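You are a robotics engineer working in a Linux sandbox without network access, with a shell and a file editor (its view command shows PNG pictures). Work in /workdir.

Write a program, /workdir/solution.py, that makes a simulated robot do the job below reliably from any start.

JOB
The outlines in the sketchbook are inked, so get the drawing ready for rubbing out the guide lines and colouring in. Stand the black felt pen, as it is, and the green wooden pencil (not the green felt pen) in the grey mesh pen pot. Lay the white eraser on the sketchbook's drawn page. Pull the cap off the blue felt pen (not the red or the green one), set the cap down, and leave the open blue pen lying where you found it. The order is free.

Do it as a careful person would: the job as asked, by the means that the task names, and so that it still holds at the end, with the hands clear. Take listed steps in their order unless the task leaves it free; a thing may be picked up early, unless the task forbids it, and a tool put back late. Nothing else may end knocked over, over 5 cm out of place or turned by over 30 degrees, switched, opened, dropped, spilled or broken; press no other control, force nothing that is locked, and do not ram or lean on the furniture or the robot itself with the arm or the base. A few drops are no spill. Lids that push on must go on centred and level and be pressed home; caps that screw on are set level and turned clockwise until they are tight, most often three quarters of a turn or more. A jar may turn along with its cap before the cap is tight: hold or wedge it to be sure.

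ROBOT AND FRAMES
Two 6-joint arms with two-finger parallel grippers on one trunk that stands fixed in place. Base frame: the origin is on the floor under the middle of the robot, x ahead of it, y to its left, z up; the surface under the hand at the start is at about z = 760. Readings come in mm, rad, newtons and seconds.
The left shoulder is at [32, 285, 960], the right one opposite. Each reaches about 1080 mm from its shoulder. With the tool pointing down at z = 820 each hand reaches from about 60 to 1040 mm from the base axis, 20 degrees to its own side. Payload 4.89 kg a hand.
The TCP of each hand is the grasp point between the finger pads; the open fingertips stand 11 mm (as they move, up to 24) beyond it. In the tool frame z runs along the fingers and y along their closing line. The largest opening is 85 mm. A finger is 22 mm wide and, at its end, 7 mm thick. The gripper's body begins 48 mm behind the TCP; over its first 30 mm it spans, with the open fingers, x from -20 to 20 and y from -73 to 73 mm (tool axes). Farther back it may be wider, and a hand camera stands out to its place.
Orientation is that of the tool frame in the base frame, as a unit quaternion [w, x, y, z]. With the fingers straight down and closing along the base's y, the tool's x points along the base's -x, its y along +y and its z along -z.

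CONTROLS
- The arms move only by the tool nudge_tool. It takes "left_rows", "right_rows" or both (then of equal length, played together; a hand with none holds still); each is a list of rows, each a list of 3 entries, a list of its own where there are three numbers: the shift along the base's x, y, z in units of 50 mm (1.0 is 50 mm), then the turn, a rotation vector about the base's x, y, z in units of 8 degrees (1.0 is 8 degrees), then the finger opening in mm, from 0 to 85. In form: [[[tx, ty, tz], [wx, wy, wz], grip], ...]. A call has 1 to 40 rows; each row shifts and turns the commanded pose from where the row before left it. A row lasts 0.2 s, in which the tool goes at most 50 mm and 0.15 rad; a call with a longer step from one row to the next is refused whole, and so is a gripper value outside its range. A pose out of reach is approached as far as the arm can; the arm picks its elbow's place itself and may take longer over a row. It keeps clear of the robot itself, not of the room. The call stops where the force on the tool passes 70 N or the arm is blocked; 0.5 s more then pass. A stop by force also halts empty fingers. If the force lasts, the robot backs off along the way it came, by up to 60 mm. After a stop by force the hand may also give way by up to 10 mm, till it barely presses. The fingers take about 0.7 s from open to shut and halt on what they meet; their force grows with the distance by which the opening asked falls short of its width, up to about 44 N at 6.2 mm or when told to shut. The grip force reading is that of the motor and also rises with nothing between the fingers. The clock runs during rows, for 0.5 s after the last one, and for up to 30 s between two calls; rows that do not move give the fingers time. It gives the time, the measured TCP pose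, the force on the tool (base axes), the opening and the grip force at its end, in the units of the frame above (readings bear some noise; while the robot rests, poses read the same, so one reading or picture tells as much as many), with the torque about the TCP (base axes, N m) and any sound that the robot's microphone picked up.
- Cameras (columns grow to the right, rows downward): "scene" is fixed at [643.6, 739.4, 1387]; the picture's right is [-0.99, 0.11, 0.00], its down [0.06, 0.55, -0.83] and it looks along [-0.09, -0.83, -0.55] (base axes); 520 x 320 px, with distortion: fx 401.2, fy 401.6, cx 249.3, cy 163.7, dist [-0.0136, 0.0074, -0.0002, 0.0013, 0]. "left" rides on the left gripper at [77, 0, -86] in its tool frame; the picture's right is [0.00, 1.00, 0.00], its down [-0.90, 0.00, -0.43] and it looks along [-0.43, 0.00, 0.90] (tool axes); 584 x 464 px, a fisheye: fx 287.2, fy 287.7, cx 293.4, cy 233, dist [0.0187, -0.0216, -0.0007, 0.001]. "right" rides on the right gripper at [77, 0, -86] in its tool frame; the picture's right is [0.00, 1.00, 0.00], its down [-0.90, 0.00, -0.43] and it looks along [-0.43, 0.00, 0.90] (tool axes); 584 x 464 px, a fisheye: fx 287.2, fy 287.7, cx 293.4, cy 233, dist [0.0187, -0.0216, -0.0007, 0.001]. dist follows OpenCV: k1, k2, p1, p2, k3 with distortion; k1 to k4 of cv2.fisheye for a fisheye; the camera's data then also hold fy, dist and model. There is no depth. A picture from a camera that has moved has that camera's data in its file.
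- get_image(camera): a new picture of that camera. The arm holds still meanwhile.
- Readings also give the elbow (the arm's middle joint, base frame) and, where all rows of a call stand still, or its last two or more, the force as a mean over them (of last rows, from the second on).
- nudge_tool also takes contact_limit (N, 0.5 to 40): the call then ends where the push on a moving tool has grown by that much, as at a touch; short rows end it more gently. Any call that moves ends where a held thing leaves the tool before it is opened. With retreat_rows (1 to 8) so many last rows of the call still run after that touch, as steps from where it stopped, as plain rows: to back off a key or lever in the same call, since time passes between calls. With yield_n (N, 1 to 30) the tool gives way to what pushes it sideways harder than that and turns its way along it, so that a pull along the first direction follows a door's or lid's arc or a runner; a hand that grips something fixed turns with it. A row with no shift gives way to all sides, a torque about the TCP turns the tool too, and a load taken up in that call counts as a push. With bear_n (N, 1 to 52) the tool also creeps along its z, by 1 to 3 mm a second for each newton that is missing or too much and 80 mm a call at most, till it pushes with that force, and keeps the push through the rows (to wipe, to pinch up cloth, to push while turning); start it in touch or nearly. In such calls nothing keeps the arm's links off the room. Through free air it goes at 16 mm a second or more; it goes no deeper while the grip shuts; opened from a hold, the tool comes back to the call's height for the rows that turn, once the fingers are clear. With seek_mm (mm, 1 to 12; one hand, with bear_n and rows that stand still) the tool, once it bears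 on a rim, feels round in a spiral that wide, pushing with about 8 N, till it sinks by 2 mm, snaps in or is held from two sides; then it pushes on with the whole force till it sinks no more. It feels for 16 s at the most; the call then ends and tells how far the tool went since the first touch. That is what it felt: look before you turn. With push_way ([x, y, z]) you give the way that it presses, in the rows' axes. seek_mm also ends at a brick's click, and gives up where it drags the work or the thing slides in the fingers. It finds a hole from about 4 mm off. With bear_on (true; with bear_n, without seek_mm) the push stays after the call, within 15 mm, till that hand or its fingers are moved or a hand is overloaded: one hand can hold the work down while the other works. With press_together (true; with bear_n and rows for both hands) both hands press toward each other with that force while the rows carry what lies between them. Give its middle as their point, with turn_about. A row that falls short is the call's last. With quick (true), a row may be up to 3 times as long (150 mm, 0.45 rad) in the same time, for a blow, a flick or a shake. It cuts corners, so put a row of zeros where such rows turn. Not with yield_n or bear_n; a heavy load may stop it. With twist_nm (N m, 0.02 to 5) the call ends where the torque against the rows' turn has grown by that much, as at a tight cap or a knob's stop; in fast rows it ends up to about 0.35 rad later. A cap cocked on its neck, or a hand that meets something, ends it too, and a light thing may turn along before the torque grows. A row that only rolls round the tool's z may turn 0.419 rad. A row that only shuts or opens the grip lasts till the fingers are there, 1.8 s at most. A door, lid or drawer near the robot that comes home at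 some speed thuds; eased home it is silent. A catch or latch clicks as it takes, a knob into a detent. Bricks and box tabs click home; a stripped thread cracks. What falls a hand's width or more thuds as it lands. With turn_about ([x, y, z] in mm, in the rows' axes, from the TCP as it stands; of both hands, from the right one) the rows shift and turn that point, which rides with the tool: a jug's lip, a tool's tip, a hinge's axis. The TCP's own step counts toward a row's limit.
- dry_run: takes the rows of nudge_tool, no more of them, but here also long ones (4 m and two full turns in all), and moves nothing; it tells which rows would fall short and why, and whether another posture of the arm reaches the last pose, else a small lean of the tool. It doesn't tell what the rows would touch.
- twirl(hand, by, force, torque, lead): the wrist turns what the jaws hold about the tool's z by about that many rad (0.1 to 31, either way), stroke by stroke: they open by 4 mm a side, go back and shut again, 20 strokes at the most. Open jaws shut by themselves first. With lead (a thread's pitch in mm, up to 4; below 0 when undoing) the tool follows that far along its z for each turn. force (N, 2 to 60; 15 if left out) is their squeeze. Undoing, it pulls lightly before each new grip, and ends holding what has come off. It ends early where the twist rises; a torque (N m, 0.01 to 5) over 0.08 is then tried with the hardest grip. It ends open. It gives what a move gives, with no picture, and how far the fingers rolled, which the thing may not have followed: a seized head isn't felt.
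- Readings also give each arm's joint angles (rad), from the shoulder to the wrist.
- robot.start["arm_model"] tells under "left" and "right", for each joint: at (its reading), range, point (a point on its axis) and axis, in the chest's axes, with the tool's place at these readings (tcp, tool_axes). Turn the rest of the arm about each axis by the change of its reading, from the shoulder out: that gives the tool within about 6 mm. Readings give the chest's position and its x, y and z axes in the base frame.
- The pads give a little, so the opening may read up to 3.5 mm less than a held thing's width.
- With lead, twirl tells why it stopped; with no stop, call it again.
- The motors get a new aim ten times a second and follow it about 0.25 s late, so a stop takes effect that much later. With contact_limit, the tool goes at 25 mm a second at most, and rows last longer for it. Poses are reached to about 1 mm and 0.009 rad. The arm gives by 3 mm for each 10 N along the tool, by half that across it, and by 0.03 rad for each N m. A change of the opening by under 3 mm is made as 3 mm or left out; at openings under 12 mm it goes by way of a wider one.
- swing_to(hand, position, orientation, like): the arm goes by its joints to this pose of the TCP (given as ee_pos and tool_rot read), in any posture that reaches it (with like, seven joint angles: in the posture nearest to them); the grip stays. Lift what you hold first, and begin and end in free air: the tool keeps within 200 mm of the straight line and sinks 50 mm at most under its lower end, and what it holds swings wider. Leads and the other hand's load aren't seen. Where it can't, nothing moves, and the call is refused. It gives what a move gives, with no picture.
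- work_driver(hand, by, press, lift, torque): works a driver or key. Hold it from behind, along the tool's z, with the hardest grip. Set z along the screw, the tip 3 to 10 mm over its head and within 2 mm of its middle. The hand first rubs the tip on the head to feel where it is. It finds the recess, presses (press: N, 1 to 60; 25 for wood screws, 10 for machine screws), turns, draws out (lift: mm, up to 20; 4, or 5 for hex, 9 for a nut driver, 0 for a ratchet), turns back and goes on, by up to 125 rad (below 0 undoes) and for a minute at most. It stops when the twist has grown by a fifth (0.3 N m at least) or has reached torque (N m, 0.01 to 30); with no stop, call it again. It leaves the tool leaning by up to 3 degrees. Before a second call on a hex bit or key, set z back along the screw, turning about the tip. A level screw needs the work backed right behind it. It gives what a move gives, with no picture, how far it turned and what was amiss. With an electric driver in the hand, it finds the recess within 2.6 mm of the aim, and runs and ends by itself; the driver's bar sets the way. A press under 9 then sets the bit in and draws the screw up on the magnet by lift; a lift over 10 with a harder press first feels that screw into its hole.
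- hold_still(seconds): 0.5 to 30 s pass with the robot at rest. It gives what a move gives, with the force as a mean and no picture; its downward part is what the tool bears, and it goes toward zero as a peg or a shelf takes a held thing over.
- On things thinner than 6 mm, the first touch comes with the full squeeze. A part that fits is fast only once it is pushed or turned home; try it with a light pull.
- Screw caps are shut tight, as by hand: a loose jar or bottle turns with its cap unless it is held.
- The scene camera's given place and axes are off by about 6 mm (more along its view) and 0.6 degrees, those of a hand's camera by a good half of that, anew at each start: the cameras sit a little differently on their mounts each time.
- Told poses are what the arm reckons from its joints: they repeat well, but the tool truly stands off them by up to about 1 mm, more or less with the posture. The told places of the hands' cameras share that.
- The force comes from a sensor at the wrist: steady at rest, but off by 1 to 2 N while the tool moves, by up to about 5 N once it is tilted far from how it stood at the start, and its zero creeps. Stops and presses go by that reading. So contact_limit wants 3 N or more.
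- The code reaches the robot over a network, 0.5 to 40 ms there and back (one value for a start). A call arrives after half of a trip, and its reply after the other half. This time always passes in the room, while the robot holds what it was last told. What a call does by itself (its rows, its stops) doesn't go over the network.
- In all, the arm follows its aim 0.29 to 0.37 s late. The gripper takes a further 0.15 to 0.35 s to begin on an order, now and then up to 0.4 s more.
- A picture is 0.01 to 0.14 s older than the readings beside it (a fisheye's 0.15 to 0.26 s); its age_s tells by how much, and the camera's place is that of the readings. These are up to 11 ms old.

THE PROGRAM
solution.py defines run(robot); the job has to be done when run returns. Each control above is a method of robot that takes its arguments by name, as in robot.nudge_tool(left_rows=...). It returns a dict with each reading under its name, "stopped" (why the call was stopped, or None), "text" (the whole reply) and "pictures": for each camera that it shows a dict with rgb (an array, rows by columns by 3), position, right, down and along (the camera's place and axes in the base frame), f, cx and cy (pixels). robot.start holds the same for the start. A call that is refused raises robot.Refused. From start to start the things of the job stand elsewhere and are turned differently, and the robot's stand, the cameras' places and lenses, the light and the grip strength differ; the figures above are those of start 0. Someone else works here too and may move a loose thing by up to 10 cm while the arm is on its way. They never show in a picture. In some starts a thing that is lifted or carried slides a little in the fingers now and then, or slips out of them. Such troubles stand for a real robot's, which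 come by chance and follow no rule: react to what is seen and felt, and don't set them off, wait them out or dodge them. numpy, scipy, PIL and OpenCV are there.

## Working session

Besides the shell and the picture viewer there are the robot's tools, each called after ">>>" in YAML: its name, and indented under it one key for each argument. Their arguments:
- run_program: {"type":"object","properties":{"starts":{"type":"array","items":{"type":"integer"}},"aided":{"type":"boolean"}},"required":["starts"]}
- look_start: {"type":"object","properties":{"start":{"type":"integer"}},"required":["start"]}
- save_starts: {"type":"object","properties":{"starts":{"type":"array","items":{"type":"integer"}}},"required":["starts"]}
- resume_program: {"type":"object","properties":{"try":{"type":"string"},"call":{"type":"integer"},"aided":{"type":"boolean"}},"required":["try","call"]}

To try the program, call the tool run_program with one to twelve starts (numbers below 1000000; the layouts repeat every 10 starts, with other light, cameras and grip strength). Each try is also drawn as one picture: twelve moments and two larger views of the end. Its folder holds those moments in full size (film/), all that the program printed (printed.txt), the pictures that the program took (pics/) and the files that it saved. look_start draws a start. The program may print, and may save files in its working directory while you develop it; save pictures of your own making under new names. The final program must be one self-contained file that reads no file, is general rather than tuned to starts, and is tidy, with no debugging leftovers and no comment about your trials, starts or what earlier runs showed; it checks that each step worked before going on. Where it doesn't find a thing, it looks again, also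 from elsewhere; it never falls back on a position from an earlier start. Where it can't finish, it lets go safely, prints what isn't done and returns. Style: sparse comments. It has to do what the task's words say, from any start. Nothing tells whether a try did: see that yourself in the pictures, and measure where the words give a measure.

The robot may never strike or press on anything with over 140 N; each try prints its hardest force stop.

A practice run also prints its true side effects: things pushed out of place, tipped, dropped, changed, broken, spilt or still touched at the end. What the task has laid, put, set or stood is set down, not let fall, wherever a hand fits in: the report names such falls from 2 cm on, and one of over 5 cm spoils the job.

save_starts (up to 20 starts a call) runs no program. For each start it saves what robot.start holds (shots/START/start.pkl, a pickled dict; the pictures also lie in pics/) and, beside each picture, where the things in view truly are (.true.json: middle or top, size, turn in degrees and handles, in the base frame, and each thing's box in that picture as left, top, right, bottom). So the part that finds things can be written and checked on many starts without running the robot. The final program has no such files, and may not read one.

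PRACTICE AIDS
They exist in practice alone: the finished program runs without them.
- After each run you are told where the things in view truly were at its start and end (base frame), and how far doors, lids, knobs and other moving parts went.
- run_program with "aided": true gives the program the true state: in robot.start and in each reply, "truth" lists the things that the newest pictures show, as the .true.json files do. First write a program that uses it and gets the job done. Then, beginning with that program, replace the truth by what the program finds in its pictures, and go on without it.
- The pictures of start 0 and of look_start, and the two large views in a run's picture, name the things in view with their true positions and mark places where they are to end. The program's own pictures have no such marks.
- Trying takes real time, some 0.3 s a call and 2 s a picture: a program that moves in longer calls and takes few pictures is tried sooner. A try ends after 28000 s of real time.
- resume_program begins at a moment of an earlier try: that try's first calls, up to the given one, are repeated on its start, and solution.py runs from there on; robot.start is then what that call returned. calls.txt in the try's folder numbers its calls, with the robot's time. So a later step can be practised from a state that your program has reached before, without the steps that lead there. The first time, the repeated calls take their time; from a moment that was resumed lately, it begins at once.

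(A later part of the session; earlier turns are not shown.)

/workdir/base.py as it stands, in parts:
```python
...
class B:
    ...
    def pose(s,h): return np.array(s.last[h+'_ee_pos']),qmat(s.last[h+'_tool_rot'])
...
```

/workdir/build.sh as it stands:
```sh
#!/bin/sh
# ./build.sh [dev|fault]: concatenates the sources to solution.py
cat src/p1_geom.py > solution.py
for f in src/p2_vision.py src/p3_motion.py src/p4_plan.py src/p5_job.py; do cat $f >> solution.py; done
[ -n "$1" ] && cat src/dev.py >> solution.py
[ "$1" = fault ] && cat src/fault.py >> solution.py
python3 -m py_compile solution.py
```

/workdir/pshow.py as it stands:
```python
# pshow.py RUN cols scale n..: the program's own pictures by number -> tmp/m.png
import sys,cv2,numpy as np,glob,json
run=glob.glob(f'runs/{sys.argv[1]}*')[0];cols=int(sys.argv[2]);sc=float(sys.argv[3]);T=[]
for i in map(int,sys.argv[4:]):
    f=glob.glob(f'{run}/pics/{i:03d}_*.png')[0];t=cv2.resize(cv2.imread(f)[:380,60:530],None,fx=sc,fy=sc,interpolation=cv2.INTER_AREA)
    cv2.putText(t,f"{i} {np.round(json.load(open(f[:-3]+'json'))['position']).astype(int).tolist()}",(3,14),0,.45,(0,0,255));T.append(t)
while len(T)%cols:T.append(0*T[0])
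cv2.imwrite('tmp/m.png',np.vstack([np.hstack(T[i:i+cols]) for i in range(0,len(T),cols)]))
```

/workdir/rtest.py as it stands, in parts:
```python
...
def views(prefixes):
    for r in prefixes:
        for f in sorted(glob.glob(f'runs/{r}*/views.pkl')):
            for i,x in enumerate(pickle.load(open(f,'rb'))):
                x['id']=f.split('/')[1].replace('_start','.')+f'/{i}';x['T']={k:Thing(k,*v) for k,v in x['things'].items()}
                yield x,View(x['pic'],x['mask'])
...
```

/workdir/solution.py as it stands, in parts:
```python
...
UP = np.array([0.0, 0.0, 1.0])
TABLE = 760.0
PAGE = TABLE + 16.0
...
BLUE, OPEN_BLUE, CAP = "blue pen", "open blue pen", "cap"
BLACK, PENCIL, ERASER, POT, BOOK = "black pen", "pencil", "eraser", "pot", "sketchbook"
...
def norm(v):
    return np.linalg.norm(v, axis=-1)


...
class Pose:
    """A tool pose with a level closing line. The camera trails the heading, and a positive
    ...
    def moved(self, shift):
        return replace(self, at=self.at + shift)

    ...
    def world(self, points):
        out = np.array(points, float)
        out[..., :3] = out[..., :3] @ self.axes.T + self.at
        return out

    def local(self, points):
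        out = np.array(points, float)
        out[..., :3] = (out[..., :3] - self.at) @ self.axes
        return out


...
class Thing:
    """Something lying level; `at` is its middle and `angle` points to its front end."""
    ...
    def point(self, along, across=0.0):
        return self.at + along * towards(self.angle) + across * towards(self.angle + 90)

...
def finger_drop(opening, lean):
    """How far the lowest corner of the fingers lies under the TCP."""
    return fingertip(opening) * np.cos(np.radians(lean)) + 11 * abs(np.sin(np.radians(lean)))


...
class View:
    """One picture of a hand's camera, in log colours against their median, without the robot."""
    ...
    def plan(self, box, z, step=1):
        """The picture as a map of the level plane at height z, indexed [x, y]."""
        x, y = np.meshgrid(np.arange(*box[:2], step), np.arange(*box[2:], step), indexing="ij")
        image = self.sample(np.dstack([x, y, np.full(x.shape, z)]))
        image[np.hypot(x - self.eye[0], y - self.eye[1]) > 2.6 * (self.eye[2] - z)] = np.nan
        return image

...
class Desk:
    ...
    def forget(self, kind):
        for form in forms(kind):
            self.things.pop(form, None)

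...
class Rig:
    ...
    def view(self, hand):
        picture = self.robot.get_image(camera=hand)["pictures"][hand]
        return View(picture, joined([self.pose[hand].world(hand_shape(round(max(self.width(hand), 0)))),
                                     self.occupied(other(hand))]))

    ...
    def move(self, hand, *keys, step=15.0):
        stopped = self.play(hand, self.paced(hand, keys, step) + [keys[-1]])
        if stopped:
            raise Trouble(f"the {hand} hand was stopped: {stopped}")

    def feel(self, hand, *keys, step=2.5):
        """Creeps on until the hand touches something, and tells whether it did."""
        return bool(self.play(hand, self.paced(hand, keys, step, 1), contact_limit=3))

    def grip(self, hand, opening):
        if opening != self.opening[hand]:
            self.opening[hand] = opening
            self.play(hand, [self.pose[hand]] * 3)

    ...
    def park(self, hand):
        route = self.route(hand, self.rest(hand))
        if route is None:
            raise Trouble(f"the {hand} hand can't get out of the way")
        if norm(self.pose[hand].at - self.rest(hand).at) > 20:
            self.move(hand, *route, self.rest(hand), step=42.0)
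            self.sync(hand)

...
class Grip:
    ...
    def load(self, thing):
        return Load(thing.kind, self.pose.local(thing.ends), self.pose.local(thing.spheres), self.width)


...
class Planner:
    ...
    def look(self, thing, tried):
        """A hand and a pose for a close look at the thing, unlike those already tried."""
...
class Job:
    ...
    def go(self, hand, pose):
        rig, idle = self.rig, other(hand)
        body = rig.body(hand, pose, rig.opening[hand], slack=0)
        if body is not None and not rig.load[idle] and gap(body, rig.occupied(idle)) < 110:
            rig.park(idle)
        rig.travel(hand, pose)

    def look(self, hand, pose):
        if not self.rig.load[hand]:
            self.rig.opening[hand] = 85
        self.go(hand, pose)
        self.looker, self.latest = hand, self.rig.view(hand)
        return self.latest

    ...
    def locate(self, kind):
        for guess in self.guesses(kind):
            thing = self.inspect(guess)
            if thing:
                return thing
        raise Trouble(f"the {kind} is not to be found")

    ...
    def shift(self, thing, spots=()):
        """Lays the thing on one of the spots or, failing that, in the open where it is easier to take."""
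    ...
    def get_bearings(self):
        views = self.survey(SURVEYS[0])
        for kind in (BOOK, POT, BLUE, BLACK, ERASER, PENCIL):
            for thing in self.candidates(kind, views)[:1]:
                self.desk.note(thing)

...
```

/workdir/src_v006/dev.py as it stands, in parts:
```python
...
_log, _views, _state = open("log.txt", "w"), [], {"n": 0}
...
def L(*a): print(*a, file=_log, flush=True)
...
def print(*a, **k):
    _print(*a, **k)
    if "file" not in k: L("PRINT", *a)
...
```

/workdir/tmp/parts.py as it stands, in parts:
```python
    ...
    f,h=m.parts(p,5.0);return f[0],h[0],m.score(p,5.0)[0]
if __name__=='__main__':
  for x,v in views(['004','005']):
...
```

View /workdir/tmp/m.png

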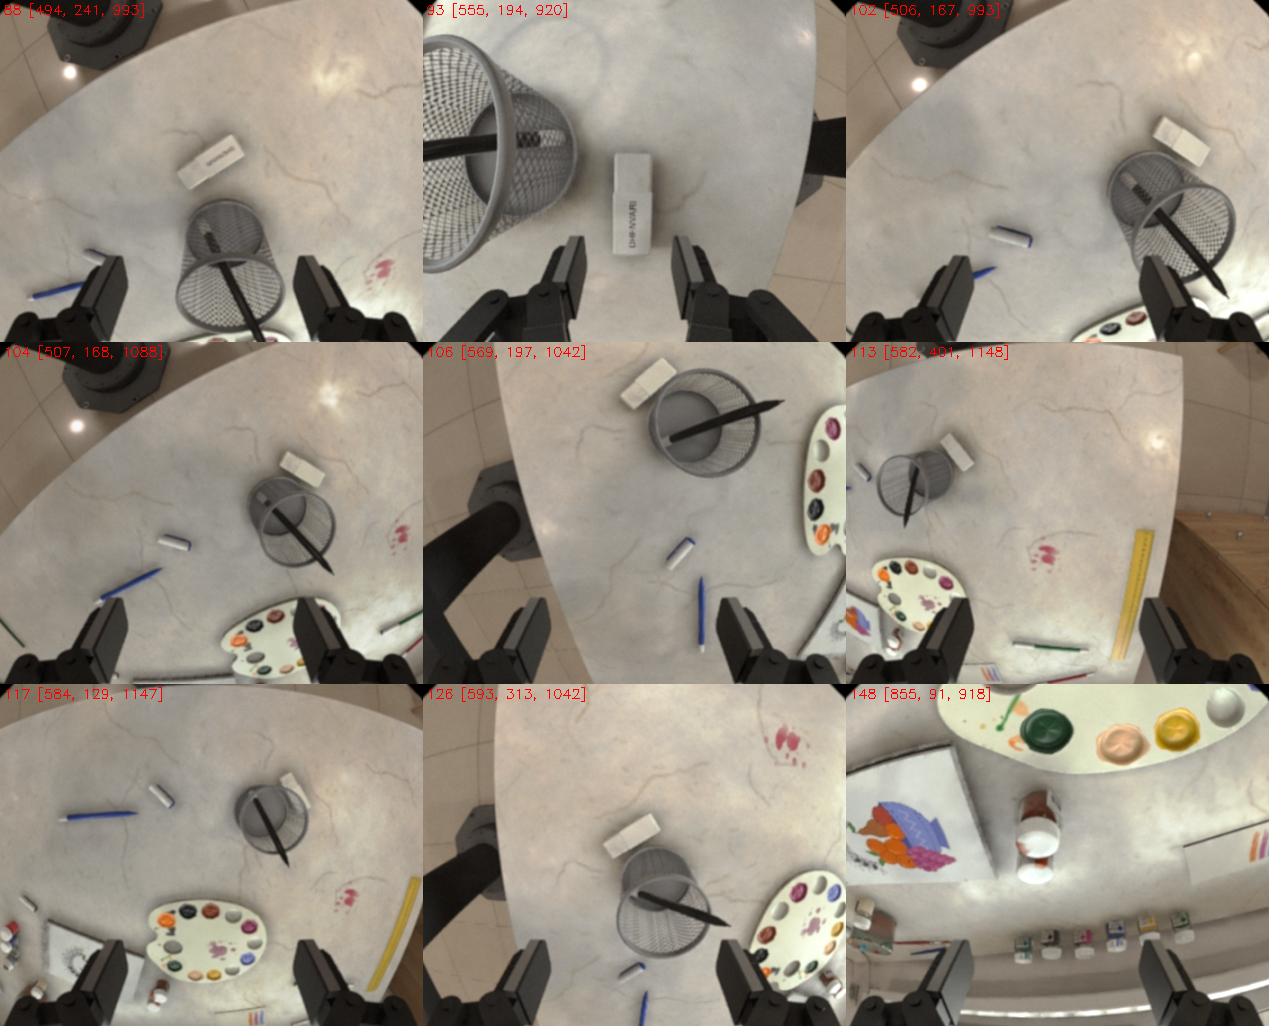

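```bash
cd /workdir; export PYTHONPATH=$PYTHONPATH:/workdir
cat > src/roll.py <<'E'


# ======== development: rolls the eraser over and takes pictures
def _true(job):
    job.rig.view("right")
    t = next(x for x in _state["pic"]["truth"] if x["name"] == "eraser" and "centre" in x); L("TRUE", t)
    return t
def _roll(job, at, h0, h1):
    rig = job.rig
    p = Pose(np.array([*at[:2], TABLE + finger_drop(62, 22) + 1]), 0, 22)
    rig.grip("right", 85); job.go("right", p.moved(40 * UP)); rig.move("right", p, step=6); rig.grip("right", 0)
    centre = p.local(np.array([*at[:2], TABLE + h0 / 2]))
    q = Pose(np.zeros(3), 0, -52); q = q.moved(np.array([*at[:2], TABLE + h1 / 2]) - q.world(centre))
    rig.move("right", p.moved(50 * UP)); rig.move("right", q.moved(60 * UP)); rig.move("right", q.moved(25 * UP)); rig.feel("right", q, step=2)
    rig.grip("right", 85); rig.move("right", rig.pose["right"].moved(60 * UP))
def _pictures(job, at):
    guess = Thing(ERASER, np.array([*at[:2], at[2]]), 90); tried = []
    for _ in range(3):
        h, p = job.plan.look(guess, tried); tried.append(p); job.look(h, p)
def _carry(job, t, w, h, to):
    at = np.array(t["centre"]); rig = job.rig
    p = Pose(np.array([*at[:2], TABLE + finger_drop(w, 20) + 1]), 90, 20)
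    job.go("right", p.moved(40 * UP)); rig.grip("right", int(w + 22)); rig.view("right"); rig.move("right", p, step=6); rig.grip("right", 0)
    q = Pose(np.array([*to[:2], p.at[2] + 16]), 30, 20)
    rig.move("right", p.moved(70 * UP)); rig.move("right", q.moved(54 * UP)); rig.move("right", q.moved(15 * UP)); rig.feel("right", q.moved(-10 * UP)); rig.grip("right", int(w + 22))
    down = rig.pose["right"]; rig.move("right", down.moved(32 * UP)); rig.view("right")
    _pictures(job, [*to[:2], PAGE + h / 2])
    return p, down
def _data(job):
    rig = job.rig; job.get_bearings(); e = job.locate(ERASER)
    place = job.desk.things[BLUE].at + (20, -190, 0)
    job.shift(e, [(0, Thing(ERASER, np.array([*place[:2], TABLE + 6]), a)) for a in (90, -90)]); job.desk.forget(ERASER)
    rig.park("left"); job.look("right", Pose(np.array([*place[:2], 900]), 0, 0))
    page = job.desk.things[BOOK].point(0, 0) + (-10, -40, 0)
    for h0, h1, w in ((12, 22, 12), (22, 12, 22)):
        _roll(job, np.array(_true(job)["centre"]), h0, h1)
        job.look("right", Pose(np.array([*place[:2], 900]), 0, 0)); t = _true(job); print(t["tilt"], t["centre"], end=" ")
        _pictures(job, t["centre"])
        for x, y in ((660, -330), (660, -110)): job.look("right", Pose(np.array([x, y, TABLE + 300.0]), 0, 0))
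        p, down = _carry(job, t, w, h1, page)
        if h1 == 22:
            job.go("right", down.moved(40 * UP)); rig.grip("right", int(w + 22)); rig.move("right", down, step=6); rig.grip("right", 0)
            rig.move("right", down.moved(54 * UP)); rig.move("right", p.moved(70 * UP)); rig.move("right", p.moved(15 * UP)); rig.feel("right", p.moved(-8 * UP)); rig.grip("right", 40); rig.move("right", p.moved(40 * UP))
            job.look("right", Pose(np.array([*place[:2], 900]), 0, 0))
Job.run = _data
E
./build.sh dev; cat src/roll.py >> solution.py; python3 -m py_compile solution.py
```

```text
(no output)
```

>>> run_program:
  starts: [50,51,52,56,58,59]
  aided: true

```text
start 50: the program ran to its end; ended at 148 s after 72 calls; force stops 0; side effects: none; picture: runs/012_start50/film.png
truly, at the start (base frame, mm): felt pen middle [868.0, -109.0, 781.0], turned -137.0 degrees; pen pot top [625.0, 204.0, 764.0], turned 10.0 degrees; drawing pencil middle [555.0, -400.0, 764.0], turned -90.0 degrees; eraser middle [546.0, 220.0, 766.0], turned -78.0 degrees; sketchbook middle [924.0, -126.0, 770.0], turned -111.0 degrees; felt pen middle [621.0, -49.0, 765.0], turned 0.0 degrees; pen pot middle [625.0, 204.0, 809.0], turned 10.0 degrees; pen cap middle [621.0, 19.0, 765.0], turned 0.0 degrees; paint palette middle [863.0, 122.0, 764.0], turned -90.0 degrees; pen cap middle [781.0, -232.0, 765.0], turned -43.0 degrees; paint jar lid middle [838.0, -302.0, 799.0], turned -73.0 degrees; red paint jar middle [838.0, -302.0, 781.0], turned -73.0 degrees; paint jar lid middle [871.0, -320.0, 799.0], turned -113.0 degrees; violet paint jar middle [871.0, -320.0, 781.0], turned -113.0 degrees
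truly, at the end (base frame, mm): felt pen middle [862.0, -103.0, 781.0], turned -134.0 degrees; pen pot top [625.0, 204.0, 764.0], turned 10.0 degrees; drawing pencil middle [555.0, -400.0, 764.0], turned -90.0 degrees; eraser middle [912.0, -167.0, 782.0], turned -150.0 degrees; sketchbook middle [924.0, -126.0, 770.0], turned -111.0 degrees; felt pen middle [621.0, -49.0, 765.0], turned 0.0 degrees; painted page middle [922.0, -118.0, 776.0], turned to -0.0 degrees (shut 0.0, open 181.0); second page middle [922.0, -118.0, 776.0], turned to -0.0 degrees (shut 0.0, open 181.0); third page middle [922.0, -118.0, 775.0], turned to -0.0 degrees (shut 0.0, open 181.0); pen cap middle [781.0, -232.0, 765.0], turned -43.0 degrees; paint jar lid middle [838.0, -302.0, 799.0], turned -73.0 degrees; paint jar lid middle [1008.0, -287.0, 799.0], turned -103.0 degrees; paint jar lid middle [871.0, -320.0, 799.0], turned -113.0 degrees; red paint jar middle [838.0, -302.0, 781.0], turned -73.0 degrees; peach paint jar middle [1008.0, -287.0, 781.0], turned -103.0 degrees; violet paint jar middle [871.0, -320.0, 781.0], turned -113.0 degrees
truly, parts that move: lamp head turns from 0 (shut) to 75 (open) degrees: -0 at the start, -0 to -0 on the way, -0 at the end; painted page turns from 0 (shut) to 181 (open) degrees: -0 at the start, -0 to -0 on the way, -0 at the end; second page turns from 0 (shut) to 181 (open) degrees: -0 at the start, -0 to -0 on the way, -0 at the end; third page turns from 0 (shut) to 181 (open) degrees: -0 at the start, -0 to -0 on the way, -0 at the end; water spray trigger turns from 0 (shut) to 20 (open) degrees: -0 at the start, -0 to -0 on the way, -0 at the end
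90 [646.0, -238.0, 771.0] Traceback (most recent call last):
  File "solution.py", line 1481, in run
    Job(_Robot(robot)).run()
    ~~~~~~~~~~~~~~~~~~~~~~^^
  File "solution.py", line 1528, in _data
    rig.move("right", down.moved(54 * UP)); rig.move("right", p.moved(70 * UP)); rig.move("right", p.moved(15 * UP)); rig.feel("right", p.moved(-8 * UP)); rig.grip("right", 40); rig.move("right", p.moved(40 * UP))
    ~~~~~~~~^^^^^^^^^^^^^^^^^^^^^^^^^^^^^^
  File "solution.py", line 694, in move
    raise Trouble(f"the {hand} hand was stopped: {stopped}")
<run_path>.Trouble: the right hand was stopped: stopped in row 3 (right hand): the held thing left the tool; the commanded pose is now the measured one

start 51: the program ran to its end; ended at 147 s after 72 calls; force stops 0; side effects: none; picture: runs/012_start51/film.png
truly, at the start (base frame, mm): felt pen middle [868.0, -109.0, 781.0], turned -137.0 degrees; pen pot top [664.0, 430.0, 764.0], turned 151.0 degrees; drawing pencil middle [555.0, -400.0, 764.0], turned -90.0 degrees; eraser middle [610.0, 284.0, 766.0], turned -134.0 degrees; sketchbook middle [924.0, -126.0, 770.0], turned -111.0 degrees; felt pen middle [621.0, -49.0, 765.0], turned 0.0 degrees; pen pot middle [664.0, 430.0, 809.0], turned 151.0 degrees; pen cap middle [621.0, 19.0, 765.0], turned 0.0 degrees; pen cap middle [781.0, -232.0, 765.0], turned -43.0 degrees; paint jar lid middle [838.0, -302.0, 799.0], turned -73.0 degrees; red paint jar middle [838.0, -302.0, 781.0], turned -73.0 degrees; paint palette middle [863.0, 122.0, 764.0], turned -90.0 degrees; paint jar lid middle [871.0, -320.0, 799.0], turned -113.0 degrees; violet paint jar middle [871.0, -320.0, 781.0], turned -113.0 degrees
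truly, at the end (base frame, mm): felt pen middle [864.0, -104.0, 781.0], turned -135.0 degrees; pen pot top [664.0, 430.0, 764.0], turned 151.0 degrees; drawing pencil middle [555.0, -400.0, 764.0], turned -90.0 degrees; eraser middle [919.0, -166.0, 782.0], turned -150.0 degrees; sketchbook middle [924.0, -126.0, 770.0], turned -111.0 degrees; felt pen middle [621.0, -49.0, 765.0], turned 0.0 degrees; painted page middle [922.0, -118.0, 776.0], turned to -0.0 degrees (shut 0.0, open 181.0); second page middle [922.0, -118.0, 776.0], turned to -0.0 degrees (shut 0.0, open 181.0); third page middle [922.0, -118.0, 775.0], turned to -0.0 degrees (shut 0.0, open 181.0); paint jar lid middle [1008.0, -287.0, 799.0], turned -103.0 degrees; pen cap middle [781.0, -232.0, 765.0], turned -43.0 degrees; paint jar lid middle [838.0, -302.0, 799.0], turned -73.0 degrees; paint jar lid middle [871.0, -320.0, 799.0], turned -113.0 degrees; peach paint jar middle [1008.0, -287.0, 781.0], turned -103.0 degrees; red paint jar middle [838.0, -302.0, 781.0], turned -73.0 degrees; violet paint jar middle [871.0, -320.0, 781.0], turned -113.0 degrees
truly, parts that move: lamp head turns from 0 (shut) to 75 (open) degrees: -0 at the start, -0 to -0 on the way, -0 at the end; painted page turns from 0 (shut) to 181 (open) degrees: -0 at the start, -0 to -0 on the way, -0 at the end; second page turns from 0 (shut) to 181 (open) degrees: -0 at the start, -0 to -0 on the way, -0 at the end; third page turns from 0 (shut) to 181 (open) degrees: -0 at the start, -0 to -0 on the way, -0 at the end; water spray trigger turns from 0 (shut) to 20 (open) degrees: -0 at the start, -0 to -0 on the way, -0 at the end
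90 [647.0, -244.0, 771.0] Traceback (most recent call last):
  File "solution.py", line 1481, in run
    Job(_Robot(robot)).run()
    ~~~~~~~~~~~~~~~~~~~~~~^^
  File "solution.py", line 1528, in _data
    rig.move("right", down.moved(54 * UP)); rig.move("right", p.moved(70 * UP)); rig.move("right", p.moved(15 * UP)); rig.feel("right", p.moved(-8 * UP)); rig.grip("right", 40); rig.move("right", p.moved(40 * UP))
    ~~~~~~~~^^^^^^^^^^^^^^^^^^^^^^^^^^^^^^
  File "solution.py", line 694, in move
    raise Trouble(f"the {hand} hand was stopped: {stopped}")
<run_path>.Trouble: the right hand was stopped: stopped in row 4 (right hand): the held thing left the tool; the commanded pose is now the measured one

start 52: the program ran to its end; ended at 236 s after 120 calls; force stops 0; side effects: none; picture: runs/012_start52/film.png
truly, at the start (base frame, mm): felt pen middle [918.0, -59.0, 781.0], turned -137.0 degrees; pen pot top [652.0, 204.0, 764.0], turned -172.0 degrees; drawing pencil middle [605.0, -350.0, 764.0], turned -90.0 degrees; eraser middle [745.0, 145.0, 766.0], turned 175.0 degrees; sketchbook middle [974.0, -76.0, 770.0], turned -111.0 degrees; felt pen middle [671.0, 1.0, 765.0], turned 0.0 degrees; pen pot middle [652.0, 204.0, 809.0], turned -172.0 degrees; pen cap middle [671.0, 69.0, 765.0], turned 0.0 degrees; paint jar lid middle [888.0, -252.0, 799.0], turned -73.0 degrees; pen cap middle [831.0, -182.0, 765.0], turned -43.0 degrees; red paint jar middle [888.0, -252.0, 781.0], turned -73.0 degrees; water spray trigger middle [790.0, -650.0, 940.0], turned to -0.0 degrees (shut 0.0, open 20.0); paint jar lid middle [921.0, -270.0, 799.0], turned -113.0 degrees; mobile phone middle [880.0, -417.0, 765.0], turned -127.0 degrees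; paint palette middle [913.0, 172.0, 764.0], turned -90.0 degrees; violet paint jar middle [921.0, -270.0, 781.0], turned -113.0 degrees
truly, at the end (base frame, mm): felt pen middle [912.0, -53.0, 781.0], turned -133.0 degrees; pen pot top [652.0, 204.0, 764.0], turned -172.0 degrees; drawing pencil middle [605.0, -350.0, 764.0], turned -90.0 degrees; eraser middle [960.0, -112.0, 785.0], turned 18.0 degrees; sketchbook middle [974.0, -76.0, 770.0], turned -111.0 degrees; felt pen middle [671.0, 1.0, 765.0], turned 0.0 degrees; paint jar lid middle [888.0, -252.0, 799.0], turned -73.0 degrees; paint jar lid middle [921.0, -270.0, 799.0], turned -113.0 degrees; painted page middle [972.0, -68.0, 776.0], turned to -0.0 degrees (shut 0.0, open 181.0); second page middle [972.0, -68.0, 776.0], turned to -0.0 degrees (shut 0.0, open 181.0); third page middle [972.0, -68.0, 775.0], turned to -0.0 degrees (shut 0.0, open 181.0); red paint jar middle [888.0, -252.0, 781.0], turned -73.0 degrees; pen cap middle [831.0, -182.0, 765.0], turned -43.0 degrees; violet paint jar middle [921.0, -270.0, 781.0], turned -113.0 degrees; paint jar lid middle [1058.0, -237.0, 799.0], turned -103.0 degrees; peach paint jar middle [1058.0, -237.0, 781.0], turned -103.0 degrees
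truly, parts that move: water spray trigger turns from 0 (shut) to 20 (open) degrees: -0 at the start, -0 to -0 on the way, -0 at the end; lamp head turns from 0 (shut) to 75 (open) degrees: -0 at the start, -0 to -0 on the way, -0 at the end; painted page turns from 0 (shut) to 181 (open) degrees: -0 at the start, -0 to -0 on the way, -0 at the end; second page turns from 0 (shut) to 181 (open) degrees: -0 at the start, -0 to -0 on the way, -0 at the end; third page turns from 0 (shut) to 181 (open) degrees: -0 at the start, -0 to -0 on the way, -0 at the end
90 [689.0, -195.0, 771.0] 180 [693.0, -195.0, 766.0]

start 56: the program ran to its end; ended at 118 s after 56 calls; force stops 0; side effects: none; picture: runs/012_start56/film.png
truly, at the start (base frame, mm): felt pen middle [868.0, -59.0, 781.0], turned -137.0 degrees; pen pot top [617.0, 471.0, 764.0], turned -17.0 degrees; drawing pencil middle [555.0, -350.0, 764.0], turned -90.0 degrees; eraser middle [561.0, 215.0, 766.0], turned 163.0 degrees; sketchbook middle [924.0, -76.0, 770.0], turned -111.0 degrees; felt pen middle [621.0, 1.0, 765.0], turned 0.0 degrees; pen cap middle [781.0, -182.0, 765.0], turned -43.0 degrees; paint jar lid middle [838.0, -252.0, 799.0], turned -73.0 degrees; red paint jar middle [838.0, -252.0, 781.0], turned -73.0 degrees; paint jar lid middle [871.0, -270.0, 799.0], turned -113.0 degrees; violet paint jar middle [871.0, -270.0, 781.0], turned -113.0 degrees; pen cap middle [621.0, 69.0, 765.0], turned 0.0 degrees; pen pot middle [617.0, 471.0, 809.0], turned -17.0 degrees; paint jar lid middle [907.0, -286.0, 766.0], turned -70.0 degrees; mobile phone middle [830.0, -417.0, 765.0], turned -127.0 degrees; painted page middle [922.0, -68.0, 776.0], turned to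 -0.0 degrees (shut 0.0, open 181.0)
truly, at the end (base frame, mm): felt pen middle [868.0, -59.0, 781.0], turned -137.0 degrees; pen pot top [617.0, 471.0, 764.0], turned -17.0 degrees; drawing pencil middle [555.0, -350.0, 764.0], turned -90.0 degrees; eraser middle [730.0, -158.0, 771.0], turned 69.0 degrees; sketchbook middle [924.0, -76.0, 770.0], turned -111.0 degrees; felt pen middle [621.0, 1.0, 765.0], turned 0.0 degrees; pen cap middle [781.0, -182.0, 765.0], turned -43.0 degrees; paint jar lid middle [838.0, -252.0, 799.0], turned -73.0 degrees; red paint jar middle [838.0, -252.0, 781.0], turned -73.0 degrees; paint jar lid middle [871.0, -270.0, 799.0], turned -113.0 degrees; violet paint jar middle [871.0, -270.0, 781.0], turned -113.0 degrees; painted page middle [922.0, -68.0, 776.0], turned to -0.0 degrees (shut 0.0, open 181.0); second page middle [922.0, -68.0, 776.0], turned to -0.0 degrees (shut 0.0, open 181.0); third page middle [922.0, -68.0, 775.0], turned to -0.0 degrees (shut 0.0, open 181.0); paint jar lid middle [907.0, -286.0, 766.0], turned -70.0 degrees; white paint jar middle [935.0, -304.0, 781.0], turned 178.0 degrees
truly, parts that move: painted page turns from 0 (shut) to 181 (open) degrees: -0 at the start, -0 to -0 on the way, -0 at the end; water spray trigger turns from 0 (shut) to 20 (open) degrees: -0 at the start, -0 to -0 on the way, -0 at the end; lamp head turns from 0 (shut) to 75 (open) degrees: -0 at the start, -0 to -0 on the way, -0 at the end; second page turns from 0 (shut) to 181 (open) degrees: -0 at the start, -0 to -0 on the way, -0 at the end; third page turns from 0 (shut) to 181 (open) degrees: -0 at the start, -0 to -0 on the way, -0 at the end
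90 [641.0, -190.0, 771.0] Traceback (most recent call last):
  File "solution.py", line 1481, in run
    Job(_Robot(robot)).run()
    ~~~~~~~~~~~~~~~~~~~~~~^^
  File "solution.py", line 1525, in _data
    p, down = _carry(job, t, w, h1, page)
              ~~~~~~^^^^^^^^^^^^^^^^^^^^^
  File "solution.py", line 1510, in _carry
    rig.move("right", p.moved(70 * UP)); rig.move("right", q.moved(54 * UP)); rig.move("right", q.moved(15 * UP)); rig.feel("right", q.moved(-10 * UP)); rig.grip("right", int(w + 22))
                                         ~~~~~~~~^^^^^^^^^^^^^^^^^^^^^^^^^^^
  File "solution.py", line 694, in move
    raise Trouble(f"the {hand} hand was stopped: {stopped}")
<run_path>.Trouble: the right hand was stopped: stopped in row 10 (right hand): the held thing left the tool; the commanded pose is now the measured one

start 58: the program ran to its end; ended at 41 s after 16 calls; force stops 0; side effects: none; picture: runs/012_start58/film.png
truly, at the start (base frame, mm): felt pen middle [918.0, -59.0, 781.0], turned -137.0 degrees; pen pot top [661.0, 543.0, 764.0], turned -11.0 degrees; drawing pencil middle [605.0, -350.0, 764.0], turned -90.0 degrees; eraser middle [596.0, 99.0, 766.0], turned -39.0 degrees; sketchbook middle [974.0, -76.0, 770.0], turned -111.0 degrees; felt pen middle [671.0, 1.0, 765.0], turned 0.0 degrees; paint jar lid middle [888.0, -252.0, 799.0], turned -73.0 degrees; pen cap middle [831.0, -182.0, 765.0], turned -43.0 degrees; red paint jar middle [888.0, -252.0, 781.0], turned -73.0 degrees; paint jar lid middle [921.0, -270.0, 799.0], turned -113.0 degrees; pen cap middle [671.0, 69.0, 765.0], turned 0.0 degrees; mobile phone middle [880.0, -417.0, 765.0], turned -127.0 degrees; violet paint jar middle [921.0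, -270.0, 781.0], turned -113.0 degrees; water spray trigger middle [790.0, -650.0, 940.0], turned to -0.0 degrees (shut 0.0, open 20.0); paint jar lid middle [957.0, -286.0, 766.0], turned -70.0 degrees; white paint jar middle [985.0, -304.0, 781.0], turned 178.0 degrees
truly, at the end (base frame, mm): felt pen middle [918.0, -59.0, 781.0], turned -137.0 degrees; pen pot top [661.0, 543.0, 764.0], turned -11.0 degrees; drawing pencil middle [605.0, -350.0, 764.0], turned -90.0 degrees; eraser middle [644.0, 144.0, 766.0], turned -27.0 degrees; sketchbook middle [974.0, -76.0, 770.0], turned -111.0 degrees; felt pen middle [671.0, 1.0, 765.0], turned 0.0 degrees; pen cap middle [671.0, 69.0, 765.0], turned 0.0 degrees; paint palette middle [913.0, 172.0, 764.0], turned -90.0 degrees; pen cap middle [831.0, -182.0, 765.0], turned -43.0 degrees; water spray trigger middle [790.0, -650.0, 940.0], turned to -0.0 degrees (shut 0.0, open 20.0); painted page middle [972.0, -68.0, 776.0], turned to -0.0 degrees (shut 0.0, open 181.0); paint jar lid middle [1017.0, 81.0, 799.0], turned -82.0 degrees; brown paint jar middle [1017.0, 81.0, 781.0], turned -82.0 degrees; water spray middle [785.0, -680.0, 872.0], turned -100.0 degrees; pen pot middle [661.0, 543.0, 809.0], turned -11.0 degrees; paint jar lid middle [1048.0, 64.0, 799.0], turned -114.0 degrees
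truly, parts that move: water spray trigger turns from 0 (shut) to 20 (open) degrees: -0 at the start, -0 to -0 on the way, -0 at the end; lamp head turns from 0 (shut) to 75 (open) degrees: -0 at the start, -0 to -0 on the way, -0 at the end; painted page turns from 0 (shut) to 181 (open) degrees: -0 at the start, -0 to -0 on the way, -0 at the end; second page turns from 0 (shut) to 181 (open) degrees: -0 at the start, -0 to -0 on the way, -0 at the end; third page turns from 0 (shut) to 181 (open) degrees: -0 at the start, -0 to -0 on the way, -0 at the end
Traceback (most recent call last):
  File "solution.py", line 1481, in run
    Job(_Robot(robot)).run()
    ~~~~~~~~~~~~~~~~~~~~~~^^
  File "solution.py", line 1517, in _data
    job.shift(e, [(0, Thing(ERASER, np.array([*place[:2], TABLE + 6]), a)) for a in (90, -90)]); job.desk.forget(ERASER)
    ~~~~~~~~~^^^^^^^^^^^^^^^^^^^^^^^^^^^^^^^^^^^^^^^^^^^^^^^^^^^^^^^^^^^^^^^^^^^^^^^^^^^^^^^^^^
  File "solution.py", line 1213, in shift
    self.take(grip, thing)
    ~~~~~~~~~^^^^^^^^^^^^^
  File "solution.py", line 1173, in take
    self.confirm(rig.view(hand), thing)
    ~~~~~~~~~~~~^^^^^^^^^^^^^^^^^^^^^^^
  File "solution.py", line 1130, in confirm
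    raise Trouble(f"the {thing.kind} is no longer where it was")
<run_path>.Trouble: the eraser is no longer where it was

start 59: the program ran to its end; ended at 118 s after 56 calls; force stops 0; side effects: none; picture: runs/012_start59/film.png
truly, at the start (base frame, mm): felt pen middle [918.0, -109.0, 781.0], turned -137.0 degrees; pen pot top [718.0, 476.0, 764.0], turned 104.0 degrees; drawing pencil middle [605.0, -400.0, 764.0], turned -90.0 degrees; eraser middle [750.0, -139.0, 766.0], turned -26.0 degrees; sketchbook middle [974.0, -126.0, 770.0], turned -111.0 degrees; felt pen middle [671.0, -49.0, 765.0], turned 0.0 degrees; pen pot middle [718.0, 476.0, 809.0], turned 104.0 degrees; paint palette middle [913.0, 122.0, 764.0], turned -90.0 degrees; pen cap middle [671.0, 19.0, 765.0], turned 0.0 degrees; pen cap middle [831.0, -232.0, 765.0], turned -43.0 degrees; pen cap middle [1027.0, 332.0, 765.0], turned 172.0 degrees; paint jar lid middle [888.0, -302.0, 799.0], turned -73.0 degrees; red paint jar middle [888.0, -302.0, 781.0], turned -73.0 degrees; ruler middle [930.0, 545.0, 761.0], turned -2.0 degrees; felt pen middle [1036.0, 399.0, 765.0], turned 172.0 degrees; paint jar lid middle [921.0, -320.0, 799.0], turned -113.0 degrees
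truly, at the end (base frame, mm): felt pen middle [918.0, -109.0, 781.0], turned -137.0 degrees; drawing pencil middle [605.0, -400.0, 764.0], turned -90.0 degrees; eraser middle [756.0, -230.0, 766.0], turned -127.0 degrees; sketchbook middle [974.0, -126.0, 770.0], turned -111.0 degrees; felt pen middle [671.0, -49.0, 765.0], turned 0.0 degrees; pen cap middle [831.0, -232.0, 765.0], turned -43.0 degrees; paint jar lid middle [888.0, -302.0, 799.0], turned -73.0 degrees; red paint jar middle [888.0, -302.0, 781.0], turned -73.0 degrees; paint jar lid middle [921.0, -320.0, 799.0], turned -113.0 degrees; violet paint jar middle [921.0, -320.0, 781.0], turned -113.0 degrees; painted page middle [972.0, -118.0, 776.0], turned to -0.0 degrees (shut 0.0, open 181.0); second page middle [972.0, -118.0, 776.0], turned to -0.0 degrees (shut 0.0, open 181.0); third page middle [972.0, -118.0, 775.0], turned to -0.0 degrees (shut 0.0, open 181.0); paint jar lid middle [957.0, -336.0, 766.0], turned -70.0 degrees; white paint jar middle [985.0, -354.0, 781.0], turned 178.0 degrees; pen cap middle [671.0, 19.0, 765.0], turned 0.0 degrees
truly, parts that move: painted page turns from 0 (shut) to 181 (open) degrees: -0 at the start, -0 to -0 on the way, -0 at the end; second page turns from 0 (shut) to 181 (open) degrees: -0 at the start, -0 to -0 on the way, -0 at the end; third page turns from 0 (shut) to 181 (open) degrees: -0 at the start, -0 to -0 on the way, -0 at the end; water spray trigger turns from 0 (shut) to 20 (open) degrees: -0 at the start, -0 to -0 on the way, -0 at the end; lamp head turns from 0 (shut) to 75 (open) degrees: -0 at the start, -0 to -0 on the way, -0 at the end
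90 [689.0, -238.0, 771.0] Traceback (most recent call last):
  File "solution.py", line 1481, in run
    Job(_Robot(robot)).run()
    ~~~~~~~~~~~~~~~~~~~~~~^^
  File "solution.py", line 1525, in _data
    p, down = _carry(job, t, w, h1, page)
              ~~~~~~^^^^^^^^^^^^^^^^^^^^^
  File "solution.py", line 1510, in _carry
    rig.move("right", p.moved(70 * UP)); rig.move("right", q.moved(54 * UP)); rig.move("right", q.moved(15 * UP)); rig.feel("right", q.moved(-10 * UP)); rig.grip("right", int(w + 22))
                                         ~~~~~~~~^^^^^^^^^^^^^^^^^^^^^^^^^^^
  File "solution.py", line 694, in move
    raise Trouble(f"the {hand} hand was stopped: {stopped}")
<run_path>.Trouble: the right hand was stopped: stopped in row 8 (right hand): the held thing left the tool; the commanded pose is now the measured one
```

```bash
cd /workdir; export PYTHONPATH=$PYTHONPATH:/workdir; ./build.sh; cat > etest.py <<'E'
# eraser views with truth
from solution import *
import pickle,sys,glob,json
def eraser_views(prefix):
    for f in sorted(glob.glob(f'runs/{prefix}*/views.pkl')):
        for i,x in enumerate(pickle.load(open(f,'rb'))):
            t=[t for t in x['truth'] or [] if t['name']=='eraser' and 'centre' in t]
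            x['id']=f.split('/')[1].replace('_start','.')+f'/{i}';x['e']=t[0] if t else None
            yield x
if __name__=='__main__':
    T=[]
    for x in eraser_views('012'):
        e=x['e']
        if e and e['tilt']>20 and not x['load']:
            v=View(x['pic']);c=np.array(e['centre']);d=norm(v.eye-c)
            if '_true' in x['who'] or d>420: continue
            b=(int(c[0]-60),int(c[0]+60),int(c[1]-60),int(c[1]+60));im=v.plan(b,c[2]+(11 if e['tilt']<130 else 6))
            im=np.clip(np.nan_to_num(np.exp(im))*140,0,255).astype(np.uint8)[:,:,::-1].copy();cv2.putText(im,x['id'][4:]+f" {e['tilt']}",(1,9),0,.33,(0,0,255));T.append(im)
    print(len(T))
    while len(T)%11:T.append(0*T[0])
    cv2.imwrite('tmp/m.png',np.vstack([np.hstack(T[i:i+11]) for i in range(0,len(T),11)]))
E
python3 etest.py
```

```text
66
```

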